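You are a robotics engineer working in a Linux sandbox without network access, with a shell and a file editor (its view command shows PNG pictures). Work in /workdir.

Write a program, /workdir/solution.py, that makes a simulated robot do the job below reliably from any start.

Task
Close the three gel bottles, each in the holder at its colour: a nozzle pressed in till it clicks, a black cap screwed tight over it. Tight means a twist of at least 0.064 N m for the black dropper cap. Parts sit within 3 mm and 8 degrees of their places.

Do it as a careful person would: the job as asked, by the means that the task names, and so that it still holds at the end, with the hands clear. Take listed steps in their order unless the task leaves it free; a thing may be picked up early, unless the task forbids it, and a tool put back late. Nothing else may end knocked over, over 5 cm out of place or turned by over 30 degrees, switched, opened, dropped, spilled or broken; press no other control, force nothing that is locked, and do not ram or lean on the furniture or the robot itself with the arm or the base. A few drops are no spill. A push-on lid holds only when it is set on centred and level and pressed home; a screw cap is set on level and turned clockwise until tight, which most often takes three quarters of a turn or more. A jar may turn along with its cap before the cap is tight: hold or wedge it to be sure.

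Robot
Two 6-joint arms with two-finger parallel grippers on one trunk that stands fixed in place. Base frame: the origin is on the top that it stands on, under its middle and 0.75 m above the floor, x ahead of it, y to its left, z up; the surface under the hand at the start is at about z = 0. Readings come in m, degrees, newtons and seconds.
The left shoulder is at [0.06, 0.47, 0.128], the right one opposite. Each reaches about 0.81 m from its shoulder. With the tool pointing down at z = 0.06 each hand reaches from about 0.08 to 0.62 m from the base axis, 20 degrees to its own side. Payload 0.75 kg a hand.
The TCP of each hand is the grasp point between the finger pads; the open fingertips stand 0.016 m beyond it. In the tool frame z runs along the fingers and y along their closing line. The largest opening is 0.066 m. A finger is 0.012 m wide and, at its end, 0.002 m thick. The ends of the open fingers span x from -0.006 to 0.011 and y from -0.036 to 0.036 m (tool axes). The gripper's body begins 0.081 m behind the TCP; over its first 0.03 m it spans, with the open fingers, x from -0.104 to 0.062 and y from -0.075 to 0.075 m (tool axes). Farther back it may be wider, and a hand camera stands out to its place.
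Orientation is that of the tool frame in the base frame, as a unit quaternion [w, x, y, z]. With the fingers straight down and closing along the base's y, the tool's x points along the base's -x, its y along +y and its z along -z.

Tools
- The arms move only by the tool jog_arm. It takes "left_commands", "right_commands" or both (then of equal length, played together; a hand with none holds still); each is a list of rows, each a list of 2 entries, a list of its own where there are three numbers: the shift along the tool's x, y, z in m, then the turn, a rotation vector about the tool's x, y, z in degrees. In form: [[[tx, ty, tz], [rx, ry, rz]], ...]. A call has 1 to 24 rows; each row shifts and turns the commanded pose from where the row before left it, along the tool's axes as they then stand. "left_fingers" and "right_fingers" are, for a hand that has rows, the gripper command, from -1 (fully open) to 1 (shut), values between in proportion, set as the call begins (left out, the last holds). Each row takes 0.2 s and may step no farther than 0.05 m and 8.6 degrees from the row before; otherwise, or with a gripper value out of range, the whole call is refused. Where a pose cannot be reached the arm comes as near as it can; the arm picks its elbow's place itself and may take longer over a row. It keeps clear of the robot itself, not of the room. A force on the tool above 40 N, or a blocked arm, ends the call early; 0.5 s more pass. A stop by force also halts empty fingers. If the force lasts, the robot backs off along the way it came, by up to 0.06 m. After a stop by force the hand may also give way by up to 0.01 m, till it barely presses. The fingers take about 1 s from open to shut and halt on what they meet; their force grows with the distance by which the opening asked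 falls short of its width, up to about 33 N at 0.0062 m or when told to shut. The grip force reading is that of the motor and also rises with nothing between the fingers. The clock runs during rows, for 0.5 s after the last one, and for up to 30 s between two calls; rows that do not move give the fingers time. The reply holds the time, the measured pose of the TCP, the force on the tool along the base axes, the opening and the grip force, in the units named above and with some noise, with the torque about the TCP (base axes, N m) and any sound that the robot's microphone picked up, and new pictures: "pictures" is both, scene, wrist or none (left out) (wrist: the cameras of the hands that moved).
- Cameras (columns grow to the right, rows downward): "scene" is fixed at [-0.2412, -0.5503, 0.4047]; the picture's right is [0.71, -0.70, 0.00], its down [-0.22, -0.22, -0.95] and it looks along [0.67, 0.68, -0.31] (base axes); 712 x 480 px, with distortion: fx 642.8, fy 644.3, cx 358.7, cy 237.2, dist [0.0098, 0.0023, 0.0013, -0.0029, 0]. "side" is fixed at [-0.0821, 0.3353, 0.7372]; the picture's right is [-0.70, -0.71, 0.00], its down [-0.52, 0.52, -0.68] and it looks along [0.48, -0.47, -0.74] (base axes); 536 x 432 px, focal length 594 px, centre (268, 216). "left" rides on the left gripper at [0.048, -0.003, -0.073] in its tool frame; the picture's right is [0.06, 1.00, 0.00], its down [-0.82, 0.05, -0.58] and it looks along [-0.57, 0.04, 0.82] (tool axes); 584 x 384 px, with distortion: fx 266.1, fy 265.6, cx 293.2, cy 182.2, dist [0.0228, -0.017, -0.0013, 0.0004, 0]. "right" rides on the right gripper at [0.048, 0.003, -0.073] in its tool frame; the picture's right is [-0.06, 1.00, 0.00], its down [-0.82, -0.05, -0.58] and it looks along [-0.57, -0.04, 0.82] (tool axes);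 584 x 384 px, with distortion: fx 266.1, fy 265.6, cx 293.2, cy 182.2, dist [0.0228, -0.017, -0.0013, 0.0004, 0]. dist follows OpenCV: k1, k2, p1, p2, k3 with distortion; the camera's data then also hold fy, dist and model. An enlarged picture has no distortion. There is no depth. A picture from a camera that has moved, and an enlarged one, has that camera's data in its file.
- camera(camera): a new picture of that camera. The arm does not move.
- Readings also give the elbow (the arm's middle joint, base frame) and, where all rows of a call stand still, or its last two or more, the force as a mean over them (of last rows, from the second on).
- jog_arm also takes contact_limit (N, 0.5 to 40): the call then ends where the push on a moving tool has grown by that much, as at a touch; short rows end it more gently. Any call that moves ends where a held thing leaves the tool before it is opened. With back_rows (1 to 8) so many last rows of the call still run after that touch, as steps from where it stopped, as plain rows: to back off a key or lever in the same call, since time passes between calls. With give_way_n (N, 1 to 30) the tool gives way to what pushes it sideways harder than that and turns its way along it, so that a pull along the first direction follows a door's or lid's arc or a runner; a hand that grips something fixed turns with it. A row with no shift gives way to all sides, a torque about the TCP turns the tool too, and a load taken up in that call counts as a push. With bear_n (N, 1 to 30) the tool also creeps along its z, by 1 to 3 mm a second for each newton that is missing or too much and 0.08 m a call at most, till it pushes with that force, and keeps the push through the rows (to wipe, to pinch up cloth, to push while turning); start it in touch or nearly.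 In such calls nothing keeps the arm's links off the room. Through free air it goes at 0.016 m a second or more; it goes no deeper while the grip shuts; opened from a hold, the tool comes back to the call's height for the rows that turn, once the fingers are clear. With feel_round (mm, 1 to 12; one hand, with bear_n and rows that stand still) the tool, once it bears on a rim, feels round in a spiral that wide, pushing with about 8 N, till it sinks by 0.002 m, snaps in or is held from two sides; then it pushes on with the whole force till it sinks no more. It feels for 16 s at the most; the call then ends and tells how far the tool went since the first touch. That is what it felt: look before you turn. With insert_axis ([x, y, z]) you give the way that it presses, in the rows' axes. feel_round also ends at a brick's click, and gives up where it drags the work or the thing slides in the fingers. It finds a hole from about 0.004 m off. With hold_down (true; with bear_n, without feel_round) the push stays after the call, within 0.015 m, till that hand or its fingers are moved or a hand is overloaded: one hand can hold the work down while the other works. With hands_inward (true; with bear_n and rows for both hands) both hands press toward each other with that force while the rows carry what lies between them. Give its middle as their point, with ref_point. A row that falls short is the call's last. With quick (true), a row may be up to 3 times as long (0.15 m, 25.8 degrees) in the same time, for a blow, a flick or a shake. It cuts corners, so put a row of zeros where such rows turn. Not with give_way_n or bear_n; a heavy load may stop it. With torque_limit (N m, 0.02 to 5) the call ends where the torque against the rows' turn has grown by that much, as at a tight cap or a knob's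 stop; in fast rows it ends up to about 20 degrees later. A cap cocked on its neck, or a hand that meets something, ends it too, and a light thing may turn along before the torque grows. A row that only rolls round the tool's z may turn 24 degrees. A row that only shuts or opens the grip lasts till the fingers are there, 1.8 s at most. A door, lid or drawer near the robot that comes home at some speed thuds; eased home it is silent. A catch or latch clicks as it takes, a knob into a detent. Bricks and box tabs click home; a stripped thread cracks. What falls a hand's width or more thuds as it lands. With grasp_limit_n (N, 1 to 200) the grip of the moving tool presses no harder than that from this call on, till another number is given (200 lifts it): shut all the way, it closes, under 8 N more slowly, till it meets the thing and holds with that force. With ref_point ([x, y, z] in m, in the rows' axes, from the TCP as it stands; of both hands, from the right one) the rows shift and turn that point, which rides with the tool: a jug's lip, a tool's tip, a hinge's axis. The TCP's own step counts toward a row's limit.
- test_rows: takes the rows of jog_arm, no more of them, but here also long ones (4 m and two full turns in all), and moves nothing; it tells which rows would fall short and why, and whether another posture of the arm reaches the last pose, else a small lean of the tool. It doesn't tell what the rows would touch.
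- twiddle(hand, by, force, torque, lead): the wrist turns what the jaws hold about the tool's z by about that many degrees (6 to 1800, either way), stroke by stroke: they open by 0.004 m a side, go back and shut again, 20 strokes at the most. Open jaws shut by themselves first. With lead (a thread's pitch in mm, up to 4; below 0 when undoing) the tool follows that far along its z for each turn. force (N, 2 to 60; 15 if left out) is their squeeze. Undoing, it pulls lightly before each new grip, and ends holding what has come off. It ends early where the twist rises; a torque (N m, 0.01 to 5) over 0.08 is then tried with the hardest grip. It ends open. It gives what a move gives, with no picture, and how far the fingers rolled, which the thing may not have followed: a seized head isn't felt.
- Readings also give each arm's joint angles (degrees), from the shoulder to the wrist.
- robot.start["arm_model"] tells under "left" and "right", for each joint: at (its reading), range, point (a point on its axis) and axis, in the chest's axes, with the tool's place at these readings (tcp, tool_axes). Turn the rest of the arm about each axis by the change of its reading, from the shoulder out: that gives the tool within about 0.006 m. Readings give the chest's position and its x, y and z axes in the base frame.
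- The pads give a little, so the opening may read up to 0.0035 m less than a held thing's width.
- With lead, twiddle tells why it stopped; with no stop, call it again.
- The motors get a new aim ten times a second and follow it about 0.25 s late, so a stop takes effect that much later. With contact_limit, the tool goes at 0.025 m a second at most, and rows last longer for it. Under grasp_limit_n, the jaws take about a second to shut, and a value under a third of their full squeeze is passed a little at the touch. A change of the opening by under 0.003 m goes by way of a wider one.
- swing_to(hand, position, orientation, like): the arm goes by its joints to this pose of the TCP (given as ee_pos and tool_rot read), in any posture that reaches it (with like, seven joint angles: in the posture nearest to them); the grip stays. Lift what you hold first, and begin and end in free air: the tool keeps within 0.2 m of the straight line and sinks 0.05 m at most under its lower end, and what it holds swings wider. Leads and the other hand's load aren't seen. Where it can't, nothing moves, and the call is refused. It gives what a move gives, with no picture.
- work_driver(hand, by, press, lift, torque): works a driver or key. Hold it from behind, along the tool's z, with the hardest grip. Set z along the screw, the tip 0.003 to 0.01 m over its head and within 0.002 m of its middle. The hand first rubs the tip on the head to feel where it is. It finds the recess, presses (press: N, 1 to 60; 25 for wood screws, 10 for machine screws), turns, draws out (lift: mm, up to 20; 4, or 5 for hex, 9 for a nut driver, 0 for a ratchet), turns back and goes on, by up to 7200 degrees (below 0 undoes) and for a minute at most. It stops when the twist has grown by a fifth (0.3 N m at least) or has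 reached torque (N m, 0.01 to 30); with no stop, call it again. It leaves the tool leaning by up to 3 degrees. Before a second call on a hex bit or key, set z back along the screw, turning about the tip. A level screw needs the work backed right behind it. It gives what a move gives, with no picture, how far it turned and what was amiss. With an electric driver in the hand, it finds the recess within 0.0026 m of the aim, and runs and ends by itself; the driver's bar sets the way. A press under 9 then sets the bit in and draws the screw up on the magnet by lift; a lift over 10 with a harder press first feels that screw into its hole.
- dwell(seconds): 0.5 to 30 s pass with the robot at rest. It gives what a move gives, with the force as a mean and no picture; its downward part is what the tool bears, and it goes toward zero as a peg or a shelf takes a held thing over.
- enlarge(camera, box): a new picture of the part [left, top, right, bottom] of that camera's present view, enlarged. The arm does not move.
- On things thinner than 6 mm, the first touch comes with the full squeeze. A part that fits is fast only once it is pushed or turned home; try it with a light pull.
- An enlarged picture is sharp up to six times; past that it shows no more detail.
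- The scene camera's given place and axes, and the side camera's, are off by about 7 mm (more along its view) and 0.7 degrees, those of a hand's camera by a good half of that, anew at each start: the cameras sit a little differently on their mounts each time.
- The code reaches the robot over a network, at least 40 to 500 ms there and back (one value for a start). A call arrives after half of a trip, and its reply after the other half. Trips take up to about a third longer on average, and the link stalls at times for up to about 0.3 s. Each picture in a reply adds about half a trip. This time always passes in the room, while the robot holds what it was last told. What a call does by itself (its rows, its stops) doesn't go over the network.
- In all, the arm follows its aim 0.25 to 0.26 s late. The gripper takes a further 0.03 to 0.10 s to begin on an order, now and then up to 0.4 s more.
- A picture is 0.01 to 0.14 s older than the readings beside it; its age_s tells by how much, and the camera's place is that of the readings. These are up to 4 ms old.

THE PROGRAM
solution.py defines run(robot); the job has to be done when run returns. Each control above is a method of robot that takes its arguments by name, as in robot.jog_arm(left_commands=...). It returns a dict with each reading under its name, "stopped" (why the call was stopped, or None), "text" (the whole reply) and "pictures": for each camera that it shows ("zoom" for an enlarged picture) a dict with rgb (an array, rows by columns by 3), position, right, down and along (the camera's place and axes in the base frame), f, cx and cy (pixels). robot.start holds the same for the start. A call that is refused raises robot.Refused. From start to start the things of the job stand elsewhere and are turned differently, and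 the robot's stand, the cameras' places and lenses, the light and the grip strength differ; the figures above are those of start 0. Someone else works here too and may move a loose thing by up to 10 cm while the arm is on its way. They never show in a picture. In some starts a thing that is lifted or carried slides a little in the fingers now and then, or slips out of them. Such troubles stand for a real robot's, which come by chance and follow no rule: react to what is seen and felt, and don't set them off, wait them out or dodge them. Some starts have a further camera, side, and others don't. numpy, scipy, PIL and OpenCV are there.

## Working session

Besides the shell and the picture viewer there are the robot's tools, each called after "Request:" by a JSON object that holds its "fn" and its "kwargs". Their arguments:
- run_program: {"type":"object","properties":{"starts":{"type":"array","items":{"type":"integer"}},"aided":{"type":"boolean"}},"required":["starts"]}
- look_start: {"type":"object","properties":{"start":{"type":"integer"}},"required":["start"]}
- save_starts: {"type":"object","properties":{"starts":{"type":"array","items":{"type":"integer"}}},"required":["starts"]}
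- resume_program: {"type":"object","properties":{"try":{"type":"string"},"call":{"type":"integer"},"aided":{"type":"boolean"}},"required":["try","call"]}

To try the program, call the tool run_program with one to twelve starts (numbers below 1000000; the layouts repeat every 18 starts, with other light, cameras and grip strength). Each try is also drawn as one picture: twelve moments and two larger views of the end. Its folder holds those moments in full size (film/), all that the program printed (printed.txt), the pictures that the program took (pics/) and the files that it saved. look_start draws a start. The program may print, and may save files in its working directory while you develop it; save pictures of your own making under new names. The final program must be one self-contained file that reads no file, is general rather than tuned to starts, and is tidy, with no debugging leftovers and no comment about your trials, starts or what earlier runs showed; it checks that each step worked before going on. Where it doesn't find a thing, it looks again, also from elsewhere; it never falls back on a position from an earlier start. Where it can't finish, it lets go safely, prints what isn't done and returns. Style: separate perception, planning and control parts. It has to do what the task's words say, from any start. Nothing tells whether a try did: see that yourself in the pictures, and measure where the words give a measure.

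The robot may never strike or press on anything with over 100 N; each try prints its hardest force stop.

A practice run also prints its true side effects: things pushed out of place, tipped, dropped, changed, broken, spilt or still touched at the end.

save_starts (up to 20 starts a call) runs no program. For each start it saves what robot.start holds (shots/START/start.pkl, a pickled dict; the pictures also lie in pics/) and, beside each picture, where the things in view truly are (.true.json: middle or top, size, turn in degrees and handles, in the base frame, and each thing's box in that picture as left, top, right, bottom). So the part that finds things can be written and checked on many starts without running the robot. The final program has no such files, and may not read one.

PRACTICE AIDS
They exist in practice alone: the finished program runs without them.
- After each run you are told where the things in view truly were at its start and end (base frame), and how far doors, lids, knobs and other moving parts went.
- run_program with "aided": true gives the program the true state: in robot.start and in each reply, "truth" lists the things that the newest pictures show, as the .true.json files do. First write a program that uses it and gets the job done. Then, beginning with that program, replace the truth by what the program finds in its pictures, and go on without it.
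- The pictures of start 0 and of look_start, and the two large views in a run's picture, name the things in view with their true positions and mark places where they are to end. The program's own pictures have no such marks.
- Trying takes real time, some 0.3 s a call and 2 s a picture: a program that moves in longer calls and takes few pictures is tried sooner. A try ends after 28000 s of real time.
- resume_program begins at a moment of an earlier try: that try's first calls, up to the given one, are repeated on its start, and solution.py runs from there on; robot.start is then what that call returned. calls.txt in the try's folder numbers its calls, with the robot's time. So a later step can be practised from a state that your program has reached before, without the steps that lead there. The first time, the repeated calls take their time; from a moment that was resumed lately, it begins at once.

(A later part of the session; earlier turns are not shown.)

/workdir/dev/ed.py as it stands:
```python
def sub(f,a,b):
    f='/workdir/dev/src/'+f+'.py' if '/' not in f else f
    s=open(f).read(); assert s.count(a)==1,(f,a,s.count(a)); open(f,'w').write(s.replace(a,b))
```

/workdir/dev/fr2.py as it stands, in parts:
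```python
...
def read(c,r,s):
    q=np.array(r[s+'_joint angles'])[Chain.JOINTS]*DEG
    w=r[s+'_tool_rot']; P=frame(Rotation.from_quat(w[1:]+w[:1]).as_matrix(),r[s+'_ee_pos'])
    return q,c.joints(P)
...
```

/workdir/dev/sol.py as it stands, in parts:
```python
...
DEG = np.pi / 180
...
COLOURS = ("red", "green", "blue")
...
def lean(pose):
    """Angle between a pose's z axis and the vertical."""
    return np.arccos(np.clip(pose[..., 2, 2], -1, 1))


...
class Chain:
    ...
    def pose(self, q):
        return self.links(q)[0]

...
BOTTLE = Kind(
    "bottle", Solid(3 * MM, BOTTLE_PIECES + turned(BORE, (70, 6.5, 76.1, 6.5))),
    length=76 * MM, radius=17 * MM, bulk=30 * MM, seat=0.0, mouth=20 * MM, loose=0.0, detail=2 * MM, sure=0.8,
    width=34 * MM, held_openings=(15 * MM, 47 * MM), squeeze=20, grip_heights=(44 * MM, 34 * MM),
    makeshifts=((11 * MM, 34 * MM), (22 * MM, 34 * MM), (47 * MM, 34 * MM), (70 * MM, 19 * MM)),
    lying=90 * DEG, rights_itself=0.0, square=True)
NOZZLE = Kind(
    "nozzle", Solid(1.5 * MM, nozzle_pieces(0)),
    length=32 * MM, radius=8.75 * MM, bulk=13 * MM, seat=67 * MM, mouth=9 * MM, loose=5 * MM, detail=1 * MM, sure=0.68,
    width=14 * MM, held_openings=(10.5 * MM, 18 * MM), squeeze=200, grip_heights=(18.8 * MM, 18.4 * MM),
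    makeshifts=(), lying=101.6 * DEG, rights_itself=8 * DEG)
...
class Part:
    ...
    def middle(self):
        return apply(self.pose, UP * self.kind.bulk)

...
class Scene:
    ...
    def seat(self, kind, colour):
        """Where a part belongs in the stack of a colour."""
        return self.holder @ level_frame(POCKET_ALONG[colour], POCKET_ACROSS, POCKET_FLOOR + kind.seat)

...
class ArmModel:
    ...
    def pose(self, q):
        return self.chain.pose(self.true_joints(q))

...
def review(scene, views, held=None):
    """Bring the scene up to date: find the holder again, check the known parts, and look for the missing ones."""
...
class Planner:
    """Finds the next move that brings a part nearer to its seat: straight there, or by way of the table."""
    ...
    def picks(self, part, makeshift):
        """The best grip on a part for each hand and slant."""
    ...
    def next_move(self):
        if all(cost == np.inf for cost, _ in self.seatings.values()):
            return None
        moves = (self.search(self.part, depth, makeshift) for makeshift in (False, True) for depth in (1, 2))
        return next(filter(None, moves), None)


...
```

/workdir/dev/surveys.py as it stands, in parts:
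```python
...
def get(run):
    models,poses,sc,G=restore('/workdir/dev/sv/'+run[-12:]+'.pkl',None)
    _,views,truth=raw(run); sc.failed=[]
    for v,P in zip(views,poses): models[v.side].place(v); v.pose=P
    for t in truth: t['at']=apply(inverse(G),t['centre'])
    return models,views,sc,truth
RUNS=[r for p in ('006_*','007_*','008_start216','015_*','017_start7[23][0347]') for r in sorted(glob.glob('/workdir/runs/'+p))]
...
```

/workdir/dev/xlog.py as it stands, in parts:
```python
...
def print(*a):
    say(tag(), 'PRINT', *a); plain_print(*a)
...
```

```bash
cd /workdir; cat dev/t_sur.py; cat dev/xlog.py | head -120; diff -r dev/src_v6 dev/src
```

```text
from surveys import *
def report(parts,truth):
    out=[]
    for t in truth:
        if not any(k in t['name'] for k in('gel','nozzle','cap')): continue
        c=[p for p in parts if p.kind.name in t['name'] and (p.colour or '') in t['name']]
        p=min(c,key=lambda p:np.linalg.norm(apply(p.pose,UP*p.kind.length/2)-t['at']),default=None)
        e=(apply(p.pose,UP*p.kind.length/2)-t['at'])*1000 if p else np.ones(3)*999
        bad=np.linalg.norm(e)>4 or abs(lean(p.pose)/DEG-t['tilt'])>5
        out.append(f"{t['name'].split()[-1][0]}{p.score if p else 0:.2f}"+(f"/{t['tilt']}:{lean(p.pose)/DEG if p else 0:.0f}" if t['tilt'] or bad else '')+(f" BAD{e.round(0)}" if bad else ''))
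    return ' '.join(out)
parked={s:frame(DOWN,(.24,g*.4,.26)) for s,g in zip(SIDES,(1,-1))}
def plan(models,sc):
    out=[]
    for kind in KINDS:
        for c,p in zip(sc.lacking(kind),[p for p in sc.loose if p.kind is kind]):
            c=p.colour or c; seat=sc.seat(kind,c); txt=kind.name[0]+':'; plain=p.upright
            for n in range(4):
                P=Planner(models,sc,p,c,parked); m=P.next_move()
                if m is None: txt+='NONE'; plain=False; break
                g=frame(about(2,m.spin))@m.grip; T=unspun(m.target,g); a=p.pose@g; b=T@g; M=models[m.side]
                load=apply(inverse(g),kind.solid.corners[:,::4].reshape(-1,3))
                r=route(M,Room(sc,[p]),M.joints(shifted(a,UP*HOVER)),M.joints(shifted(b,UP*HOVER)),kind.width,load)
                x=('' if r else 'NOROUTE')+('' if P.resting_place(m.side,g,m.opening) is not None else 'NOREST')
                txt+=f"{m.side[0]}{m.cost:.1f}"+(f"/{m.slant/DEG:.0f}>{lean(m.target)/DEG:.0f}h{apply(g,UP*GRIP_DEPTH)[2]*1000:.0f}o{m.opening*1000:.0f}" if not m.last else '')+x+','
                p.pose=T if lean(T)>.5 else level_frame(*T[:3,3],heading(T))
                plain&=m.last and not x
                if m.last: break
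            p.pose=seat; sc.loose.remove(p); sc.stacks[c].append(p)
            if not plain: out.append(txt)
    return ' '.join(out)
if __name__=='__main__':
  for run in RUNS[int(sys.argv[1])::2]:
    if not os.path.exists('/workdir/dev/sv/'+run[-12:]+'.pkl'): continue
    models,views,sc,truth=get(run); sc.loose=[]; t0=time.process_time()
    review(sc,views)
    print(run[-3:],report(sc.loose,truth),'t',round(time.process_time()-t0),'||',plan(models,sc),flush=True)

# ---------------------------------------------------------------- development logging
def d6(a, b):
    d = difference(a, b); return np.r_[d[:3] * 1000, d[3:] / DEG].round(1)
R = [None]
def tag(): return f"{R[0].n:4d} {R[0].last.get('clock', 0):6.0f}"
def spy(owner, name, after=None, before=None):
    plain = owner[name] if isinstance(owner, dict) else getattr(owner, name)
    def wrapped(*a, **k):
        keep = before(*a, **k) if before else None
        out = plain(*a, **k)
        if after: after(out, keep, *a, **k)
        return out
    owner.__setitem__(name, wrapped) if isinstance(owner, dict) else setattr(owner, name, wrapped)
G = globals()
def pos(p): return f"{p} {(p.middle * 1000).round()} lean {lean(p.pose) / DEG:.0f} sc {p.score:.2f}"
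spy(G, 'in_hand', lambda out, keep, part, view: say(tag(), '  in_hand', d6(inverse(view.tool) @ out.pose, inverse(view.tool) @ part.pose), f'{out.score:.2f}', 'foot', ((inverse(view.tool) @ out.pose)[:3, 3] * 1000).round(1), 'op', round(view.opening * 1000, 1)))
spy(G, 'confirm', lambda out, keep, part, views, scene: say(tag(), '  confirm', part, len(views), *((d6(out.pose, part.pose), f'{out.score:.2f}') if out else ('GONE',))))
spy(G, 'track_holder', lambda out, keep, scene, views: say(tag(), '  holder', out, d6(scene.holder, keep), f"{fixture_score('holder', scene.holder, masked(views, scene.parts)):.2f}"), lambda scene, views: scene.holder)
spy(G, 'track_stack', lambda out, keep, scene, c, view: say(tag(), '  stack', out, d6(scene.stacks[c][0].pose, keep)), lambda scene, c, view: scene.stacks[c][0].pose)
spy(G, 'review', lambda out, keep, scene, views, held=None: say(tag(), 'review', len(views), '; '.join(pos(p) for p in scene.loose if p not in keep), 'missing', [(k.name, c, n) for k, c, n in scene.missing(held)], 'cpu', round(time.process_time())), lambda scene, *a: list(scene.loose))
spy(Calibration, 'solve', lambda out, keep, c: say(tag(), 'calibration', bool(out), round(c.agreement(), 2) if 'board' in c.places else None, [(m.errors / DEG).round(1) for m in c.models.values()], 'leaflet', out and out.leaflet is not None))
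spy(Arm, 'trim', lambda out, keep, arm, point, target, *a: say(tag(), '  trim', keep[0], '->', ((apply(arm.pose, point) - target) * 1000).round(1), 'calls', R[0].n - keep[1]), lambda arm, point, target, *a: (((apply(arm.pose, point) - target) * 1000).round(1), R[0].n))
J = [None]
def rel(arm, what):
    job = J[0]; h = job.hold; txt = ''
    if h:
        P = arm.pose @ h.pose; seats = [job.scene.seat(h.part.kind, c) for c in job.scene.lacking(h.part.kind)]
        s = min(seats, key=lambda s: np.linalg.norm((s - P)[:2, 3]))
        txt = f"foot {((P - s)[:3, 3] * 1000).round(1) if np.linalg.norm((s - P)[:2, 3]) < .015 else (P[:3, 3] * 1000).round(1)} lean {lean(P) / DEG:.1f}"
    say(tag(), '  ' + what, txt, 'op', round(arm.opening * 1000, 1), 'F', arm.reply[arm.side + '_force'], arm.reply.get('heard') or '')
spy(Arm, 'press', lambda out, keep, arm, f, **k: rel(arm, f'press {f}'))
spy(Arm, 'lower', lambda out, keep, arm, d: rel(arm, f'lower {d * 1000:.1f}'))
spy(Arm, 'grip', lambda out, keep, arm, o, f=200: o == 0 and rel(arm, 'shut'))
spy(Arm, 'steady_twist', lambda out, keep, arm: say(tag(), '  steady', round(out, 3)))
spy(Arm, 'jog', lambda out, keep, arm, *a, **k: (arm.reply['stopped'] or arm.reply.get('heard')) and say(tag(), '  !!', arm.side, arm.reply['stopped'], arm.reply.get('heard')))
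spy(Job, 'stroke', lambda out, keep, job, room, tw, st: (say(tag(), '  stroke', out[0], round(out[1] / DEG), 'of', round(room / DEG), 'med', round(np.median(tw), 3), ' '.join(f'{t * 100:.0f}' for t in tw[keep:][-12:]), 'tilt', round((np.pi - lean(job.hold.arm.pose)) / DEG, 1)), rel(job.hold.arm, 'end')), lambda job, room, tw, st: len(tw))
def cap_seen(out, keep, part, views, *a):
    job = J[0]
    if job.hold and job.hold.engaged and len(views) == 2:
        s = min((job.scene.seat(CAP, c) for c in job.scene.lacking(CAP)), key=lambda s: np.linalg.norm((s - out.pose)[:2, 3]))
        say(tag(), '  cap seen', d6(out.pose, part.pose), f'{out.score:.2f}', 'vs seat', ((out.pose - s)[:3, 3] * 1000).round(1))
spy(G, 'refine', cap_seen)
spy(Job, 'look_closer', lambda out, keep, job, p: say(tag(), 'closer', d6(p.pose, keep), pos(p)), lambda job, p: p.pose)
def on_pick(job, part, move):
    checkpoint(job, R[0], str(R[0].n))
    say(tag(), 'PICK', pos(part), move.side, f'slant {move.slant / DEG:.0f} h {apply(move.grip, UP * GRIP_DEPTH)[2] * 1000:.0f} op {move.opening * 1000:.0f} cost {move.cost:.1f}', 'last' if move.last else f'to {(move.target[:3, 3] * 1000).round()} lean {lean(move.target) / DEG:.0f}')
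spy(Job, 'grasp', before=on_pick)
spy(Job, 'release', lambda out, keep, job, pile: say(tag(), 'PUT' if pile is job.scene.loose else 'DONE', [len(s) for s in job.scene.stacks.values()]))
spy(Job, 'recover', before=lambda job, thorough: say(tag(), 'RECOVER', thorough, job.focus, job.hold and job.hold.part))
spy(Job, 'let_go', before=lambda job: say(tag(), 'LET GO'))
plain_print = print
def print(*a):
    say(tag(), 'PRINT', *a); plain_print(*a)
spy(Job, '__init__', lambda out, keep, job, robot: J.__setitem__(0, job))
plain_run = run
RESUME = None
def run(robot):
    R[0] = robot = Proxy(robot)
    try:
        if RESUME:
            job = J[0] = restore(RESUME, robot); job.variants = itertools.cycle(SWEEP_VARIANTS[1:] + SWEEP_VARIANTS[:1])
            job.work(); job.retire()
            print(job.undone())
        else: plain_run(robot)
    except Exception:
        say(traceback.format_exc()); plain_print(traceback.format_exc()[-400:])
    say(tag(), 'END cpu', round(time.process_time()))
def true_of(name, point):
    T = [t for t in R[0].last.get('truth') or [] if name in t['name'] and 'centre' in t]
    return min(T, key=lambda t: np.linalg.norm(np.array(t['centre']) - point)) if T else None
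def true_err(part):
    c = apply(part.pose, UP * part.kind.length / 2)
    t = true_of({'cap': 'cap', 'nozzle': 'nozzle', 'bottle': 'bottle'}[part.kind.name], c)
    return (c - t['centre']) * 1000 if t else np.full(3, np.nan)
def seat_truth(out, keep, job, colour, *a):
    if R[0].last.get('truth'):
        e = true_err(job.hold.located()); st = job.scene.stacks[colour]; t = true_of('holder', job.scene.holder[:3, 3])
        f = true_err(st[0]) if st else (job.scene.holder[:3, 3] + UP * .022 - t['centre']) * 1000 if t and 'centre' in t else np.zeros(3)
        Rt = job.hold.arm.pose[:3, :3]
        say(tag(), '  TRUE', job.hold.part.kind.name, 'part', e.round(1), 'seat', f.round(1), 'rel(tool)', ((e - f) @ Rt).round(1))
spy(Job, 'sight_seat', seat_truth)

import io, weakref
CASES = open('cases.pkl', 'wb')
def seen_view(out, keep, arm):
    out.n = R[0].n; IMAGES[id(out.image)] = ((R[0].n, arm.side),)
spy(Arm, 'look', seen_view)
def case(name):
    def dump(*a, **k):
        f = io.BytesIO(); CasePick(f).dump(a); pickle.dump((R[0].n, name, None, f.getvalue()), CASES); CASES.flush()
    spy(G, name, before=dump)
for name in ('track_holder', 'confirm', 'review', 'in_hand', 'track_stack'): case(name)

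spy(G, 'absent', lambda out, keep, part, views, scene: out and say(tag(), 'ABSENT', pos(part)))
diff -r dev/src_v6/10_things.py dev/src/10_things.py
242a243
>     failed: list = field(default_factory=list)      # tool poses at which a step went wrong
diff -r dev/src_v6/30_planning.py dev/src/30_planning.py
49a50
>             self.add(level_frame(0.06, y, 0), (0.216, 0.216), 0, 0.1, corner=0.108)
234c235,241
<         return cost
---
>         return cost + 3 * self.failures(poses)
> 
>     def failures(self, poses):
>         """How often a step has gone wrong at each of these tool poses. Those nearby count in part."""
>         steps = inverse(np.reshape(self.scene.failed, (-1, 1, 4, 4))) @ poses
>         angles = np.arccos(np.clip(np.trace(steps, axis1=-2, axis2=-1) / 2 - 1, -1, 1))
>         return np.maximum(1 - angles / (40 * DEG) - np.linalg.norm(steps[..., :3, 3], axis=-1) / 0.06, 0).sum(0)
258c265,266
<             poses = part.pose @ frame(about(2, spins)) @ grips[:, None]
---
>             poses = (part.pose @ frame(about(2, spins)) @ grips[:, None]).reshape(-1, 4, 4)
>             hopeless = self.failures(poses) > 1.5
260c268
<                 costs = self.rate(side, poses.reshape(-1, 4, 4), opening).reshape(len(slants), -1)
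---
>                 costs = np.where(hopeless, np.inf, self.rate(side, poses, opening)).reshape(len(slants), -1)
diff -r dev/src_v6/40_control.py dev/src/40_control.py
16c16
<     """A move was not begun, as there is no room for it."""
---
>     """There is no room for a move."""
103a104,106
>             if "out of reach" in self.reply["text"]:
>                 self.slack = np.zeros(6)
>                 raise NoWay(f"the {self.side} arm is in its own way")
121c124
<             raise Trouble(f"the {self.side} arm cannot reach")
---
>             raise NoWay(f"the {self.side} arm cannot reach")
136c139,140
<             self.follow(path, pace=0.3)
---
>             with contextlib.suppress(NoWay):
>                 self.follow(path, pace=0.3)
148c152
<         for _ in range(7):
---
>         for leniency in np.r_[1, 1, 1, np.linspace(1, 2, 9)]:
152c156
<             if np.hypot(*miss[:2]) < 1 and abs(miss[2]) < 1:
---
>             if max(np.hypot(*miss[:2]), abs(miss[2])) < leniency:
161c165
<             beyond = self.q + step + np.sign(step) * self.play(self.q)
---
>             beyond = self.q + step + np.sign(step) * (self.play(self.q) - 0.06 * DEG)
diff -r dev/src_v6/50_job.py dev/src/50_job.py
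19c19,20
< ENOUGH_TWIST = 0.075
---
> ENOUGH_TWIST = 0.075        # does as well if the twist will not grow any further
> RISING_TWIST = 0.04
199a201,209
>     @contextlib.contextmanager
>     def attempt(self, tool):
>         """Note a tool pose as one to avoid, should the steps that use it go wrong."""
>         try:
>             yield
>         except Trouble:
>             self.scene.failed.append(tool)
>             raise
> 
320c330,331
<             angle = 3 * DEG if loaded else step(turned_by)
---
>             friction = np.median(twists)
>             angle = 1.5 * DEG if np.mean(twists[-3:]) - friction > RISING_TWIST else step(turned_by)
325d335
<             friction = np.median(twists)
329,331c339,342
<             loaded = loaded + 1 if arm.twist - friction > ENOUGH_TWIST else 0
<             if loaded and (twist := arm.steady_twist() - friction) > (TIGHT_TWIST if loaded < 6 else ENOUGH_TWIST):
<                 return twist, turned_by
---
>             if arm.twist - friction > ENOUGH_TWIST:
>                 twist, loaded = arm.steady_twist() - friction, loaded + 1
>                 if twist > (TIGHT_TWIST if loaded < 12 else ENOUGH_TWIST):
>                     return twist, turned_by
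385c396,397
<         self.grasp(part, move)
---
>         with self.attempt(part.pose @ frame(about(2, move.spin)) @ move.grip):
>             self.grasp(part, move)
393,395c405,408
<             if not move.last:
<                 return self.put(target)
<             self.insert(colour, target)
---
>             with self.attempt(move.target @ move.grip):
>                 if not move.last:
>                     return self.put(target)
>                 self.insert(colour, target)
438,439d450
<         if not self.hold and (thorough or not views):
<             views += self.sweep()
443a455,456
>         elif thorough or not views or self.scene.missing():
>             review(self.scene, views + self.sweep())
```

```bash
cd /workdir/dev; cat build.py; cat surveys.py | head -60; ls sv | head -50; tail -2 s0.txt
```

```text
import glob,sys
def source(): return ''.join(open(f).read() for f in sorted(glob.glob('/workdir/dev/src/*.py')))
if __name__=='__main__':
    H=open('/workdir/dev/harness.py').read()
    open('/workdir/dev/sol.py','w').write(source()+H.replace("LOG = open('log.txt', 'w')","LOG = None"))
    if len(sys.argv)>1:
        open('/workdir/solution.py','w').write(source()+(H+open(sys.argv[1]).read() if sys.argv[1]!='final' else ''))
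from off import *
import t_cal
def raw(run):
    if run[-12:-9] in ('006','007'):
        return t_cal.load(run+'/log.pkl')
    L=read_log(run+'/log.pkl'); start=unpack(L[0][3]); models={s:ArmModel(start,s) for s in SIDES}
    V=views_of(L,None)[:20]
    return models,V,truths([l for l in L if l[0]<=V[-1].n])
def get(run):
    models,poses,sc,G=restore('/workdir/dev/sv/'+run[-12:]+'.pkl',None)
    _,views,truth=raw(run); sc.failed=[]
    for v,P in zip(views,poses): models[v.side].place(v); v.pose=P
    for t in truth: t['at']=apply(inverse(G),t['centre'])
    return models,views,sc,truth
RUNS=[r for p in ('006_*','007_*','008_start216','015_*','017_start7[23][0347]') for r in sorted(glob.glob('/workdir/runs/'+p))]
if __name__=='__main__':
    os.makedirs('/workdir/dev/sv',exist_ok=True)
    for run in [r for r in RUNS if not os.path.exists('/workdir/dev/sv/'+r[-12:]+'.pkl')][int(sys.argv[1])::2]:
        models,views,truth=raw(run); c=Calibration(models,views); sc=c.solve()
        t=[t for t in truth if 'board' in t['name']]
        if sc is None or not t: print(run,'skip',sc is None); continue
        t=t[0]; G=level_frame(*t['centre'][:2],0,t['yaw']*DEG)@inverse(sc.board)
        for kind,col,n in sc.missing():
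            if kind is not NOZZLE: sc.loose+=find_parts(kind,col,n,views,sc)
        with open('/workdir/dev/sv/'+run[-12:]+'.pkl','wb') as f: Pick(f).dump((0,(models,[v.pose for v in views],sc,G)))
        print(run[-12:],round(c.agreement(),2),[round(p.score,2) for p in sc.loose],flush=True)
006_start108.pkl
006_start109.pkl
006_start110.pkl
006_start111.pkl
006_start112.pkl
006_start113.pkl
006_start114.pkl
006_start115.pkl
006_start116.pkl
006_start117.pkl
006_start118.pkl
006_start119.pkl
007_start120.pkl
007_start122.pkl
007_start123.pkl
007_start124.pkl
007_start125.pkl
008_start216.pkl
015_start361.pkl
015_start363.pkl
015_start367.pkl
015_start370.pkl
015_start371.pkl
015_start374.pkl
017_start720.pkl
017_start723.pkl
017_start727.pkl
017_start730.pkl
017_start734.pkl
723 b0.84 b0.92 b0.89 n0.76 n0.80/102:102 n0.78 c0.98 c0.93/90:93 c0.98 t 31 || n:r6.5/-108>102h21o26,r6.4/-60>0h21o26,r0.0, c:r7.9/44>0h12o38,r1.1,
730 b0.79 b0.90 b0.90 n0.70 n0.70 n0.73 c0.98 c0.95/90:91 c0.94 t 34 || c:r4.9/44>0h12o38,r0.7,
```

```bash
cd /workdir/dev; cat > t_l0.py <<'E'
from surveys import *
import t_sur
parked=t_sur.parked
for run in [r for r in RUNS if r[-3:] in ('216','108','720')]:
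    models,views,sc,truth=get(run); sc.loose=[]
    review(sc,views)
    for kind in (BOTTLE,):
        for p in [p for p in sc.loose if p.kind is kind]:
            p.pose=sc.seat(kind,p.colour); sc.loose.remove(p); sc.stacks[p.colour].append(p)
    p=[p for p in sc.loose if p.kind is NOZZLE and not p.upright][0]
    print(run[-3:],p.middle.round(3),p.pose[:3,2].round(2))
    for c in COLOURS:
        t0=time.process_time()
        P=Planner(models,sc,p,c,parked)
        for ms in (False,True):
            pk=P.picks(p,ms); print(c,ms,[(m.side[0],round(m.slant/DEG),round(m.cost,1)) for m in pk][:12])
        m=P.next_move(); print(c,m and (m.side,m.cost,m.slant/DEG,lean(m.target)/DEG),round(time.process_time()-t0,1),flush=True)
E
python3 t_l0.py; grep -h "PICK" ../runs/*5004*/printed.txt | head; cat ../runs/*5004*/printed.txt | head -30
```

```text
108 [0.47 0.02 0.02] [ 0.7   0.69 -0.18]
red False [('r', -120, np.float64(3.9))]
red True [('r', -120, np.float64(3.9))]
red ('right', np.float64(8.629995521859431), np.float64(-119.99999999999999), np.float64(101.6)) 2.5
green False [('r', -120, np.float64(3.9))]
green True [('r', -120, np.float64(3.9))]
green ('right', np.float64(9.48481202265656), np.float64(-119.99999999999999), np.float64(101.6)) 2.2
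blue False [('r', -120, np.float64(3.9))]
blue True [('r', -120, np.float64(3.9))]
blue ('right', np.float64(8.723701812229606), np.float64(-119.99999999999999), np.float64(101.6)) 4.1
216 [0.47 0.03 0.02] [ 0.7   0.69 -0.19]
red False []
red True []
red None 1.3
green False []
green True []
green None 1.3
blue False []
blue True []
blue None 1.2
720 [0.47 0.02 0.02] [ 0.7   0.69 -0.2 ]
red False []
red True []
red None 1.2
green False []
green True []
green None 1.2
blue False []
blue True []
blue None 1.2
The blue bottle's nozzle has clicked in.
The red bottle's nozzle has clicked in.
The green bottle's nozzle has clicked in.
The blue bottle's cap is tight at 0.126 N m.
The red bottle's cap is tight at 0.121 N m.
The green bottle's cap is tight at 0.128 N m.
All three bottles are closed.
```

```bash
cd /workdir/dev; python3 - <<'E'
from ed import sub
sub('30_planning','''            steepest = 80 if opening < self.kind.width else 120
''','''            steepest = 80 if opening < self.kind.width else 140 if makeshift else 120
''')
E
python3 build.py; python3 t_l0.py; grep -h "PICK" ../runs/*start{216,720,108,0}/log.txt | grep nozzle | grep -v "lean 0" | head
```

```text
108 [0.47 0.02 0.02] [ 0.7   0.69 -0.18]
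red False [('r', -120, np.float64(3.9))]
red True [('r', -132, np.float64(3.0)), ('r', -128, np.float64(3.0)), ('r', -124, np.float64(3.3)), ('r', -136, np.float64(3.8)), ('r', -120, np.float64(3.9)), ('r', -140, np.float64(5.1)), ('r', 136, np.float64(6.2)), ('r', 132, np.float64(6.2))]
red ('right', np.float64(8.629995521859431), np.float64(-119.99999999999999), np.float64(101.6)) 2.6
green False [('r', -120, np.float64(3.9))]
green True [('r', -132, np.float64(3.0)), ('r', -128, np.float64(3.0)), ('r', -124, np.float64(3.3)), ('r', -136, np.float64(3.8)), ('r', -120, np.float64(3.9)), ('r', -140, np.float64(5.1)), ('r', 136, np.float64(6.2)), ('r', 132, np.float64(6.2))]
green ('right', np.float64(9.48481202265656), np.float64(-119.99999999999999), np.float64(101.6)) 2.2
blue False [('r', -120, np.float64(3.9))]
blue True [('r', -132, np.float64(3.0)), ('r', -128, np.float64(3.0)), ('r', -124, np.float64(3.3)), ('r', -136, np.float64(3.8)), ('r', -120, np.float64(3.9)), ('r', -140, np.float64(5.1)), ('r', 136, np.float64(6.2)), ('r', 132, np.float64(6.2))]
blue ('right', np.float64(8.723701812229606), np.float64(-119.99999999999999), np.float64(101.6)) 4.2
216 [0.47 0.03 0.02] [ 0.7   0.69 -0.19]
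red False []
red True [('r', -132, np.float64(3.0)), ('r', -128, np.float64(3.1)), ('r', -124, np.float64(3.4)), ('r', -136, np.float64(3.6)), ('r', -140, np.float64(4.8)), ('r', 136, np.float64(6.2)), ('r', 132, np.float64(6.3)), ('r', 140, np.float64(6.9))]
red ('right', np.float64(8.207214320756922), np.float64(-128.0), np.float64(101.6)) 2.5
green False []
green True [('r', -132, np.float64(3.0)), ('r', -128, np.float64(3.1)), ('r', -124, np.float64(3.4)), ('r', -136, np.float64(3.6)), ('r', -140, np.float64(4.8)), ('r', 136, np.float64(6.2)), ('r', 132, np.float64(6.3)), ('r', 140, np.float64(6.9))]
green ('right', np.float64(8.37945110264125), np.float64(-128.0), np.float64(101.6)) 2.9
blue False []
blue True [('r', -132, np.float64(3.0)), ('r', -128, np.float64(3.1)), ('r', -124, np.float64(3.4)), ('r', -136, np.float64(3.6)), ('r', -140, np.float64(4.8)), ('r', 136, np.float64(6.2)), ('r', 132, np.float64(6.3)), ('r', 140, np.float64(6.9))]
blue ('right', np.float64(8.299961206730337), np.float64(-128.0), np.float64(101.6)) 4.5
720 [0.47 0.02 0.02] [ 0.7   0.69 -0.2 ]
red False []
red True [('r', -132, np.float64(3.0)), ('r', -128, np.float64(3.0)), ('r', -124, np.float64(3.4)), ('r', -136, np.float64(3.6)), ('r', -140, np.float64(4.7)), ('r', 136, np.float64(6.1)), ('r', 132, np.float64(6.2)), ('r', 140, np.float64(6.7))]
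red ('right', np.float64(8.181819119312301), np.float64(-128.0), np.float64(101.6)) 2.5
green False []
green True [('r', -132, np.float64(3.0)), ('r', -128, np.float64(3.0)), ('r', -124, np.float64(3.4)), ('r', -136, np.float64(3.6)), ('r', -140, np.float64(4.7)), ('r', 136, np.float64(6.1)), ('r', 132, np.float64(6.2)), ('r', 140, np.float64(6.7))]
green ('right', np.float64(8.348441871285072), np.float64(-128.0), np.float64(101.6)) 2.8
blue False []
blue True [('r', -132, np.float64(3.0)), ('r', -128, np.float64(3.0)), ('r', -124, np.float64(3.4)), ('r', -136, np.float64(3.6)), ('r', -140, np.float64(4.7)), ('r', 136, np.float64(6.1)), ('r', 132, np.float64(6.2)), ('r', 140, np.float64(6.7))]
blue ('right', np.float64(8.274219634812296), np.float64(-128.0), np.float64(101.6)) 4.4
 552   1508 PICK nozzle [473.  24.  19.] lean 101 sc 0.84 left slant 100 cost 8.5 to [360.  87.  20.] lean 102
 570   1564 PICK nozzle [473.  24.  19.] lean 102 sc 0.89 left slant 100 cost 8.5 to [360.  87.  20.] lean 102grep: ../runs/*start108/log.txt: No such file or directory
grep: ../runs/*start0/log.txt: No such file or directory
```

```bash
cd /workdir; cp -r dev/src dev/src_v7; python3 dev/build.py dev/xlog.py; python3 -c "import ast;ast.parse(open('solution.py').read())"; cp solution.py dev/solution_028.py
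```

```text
(no output)
```

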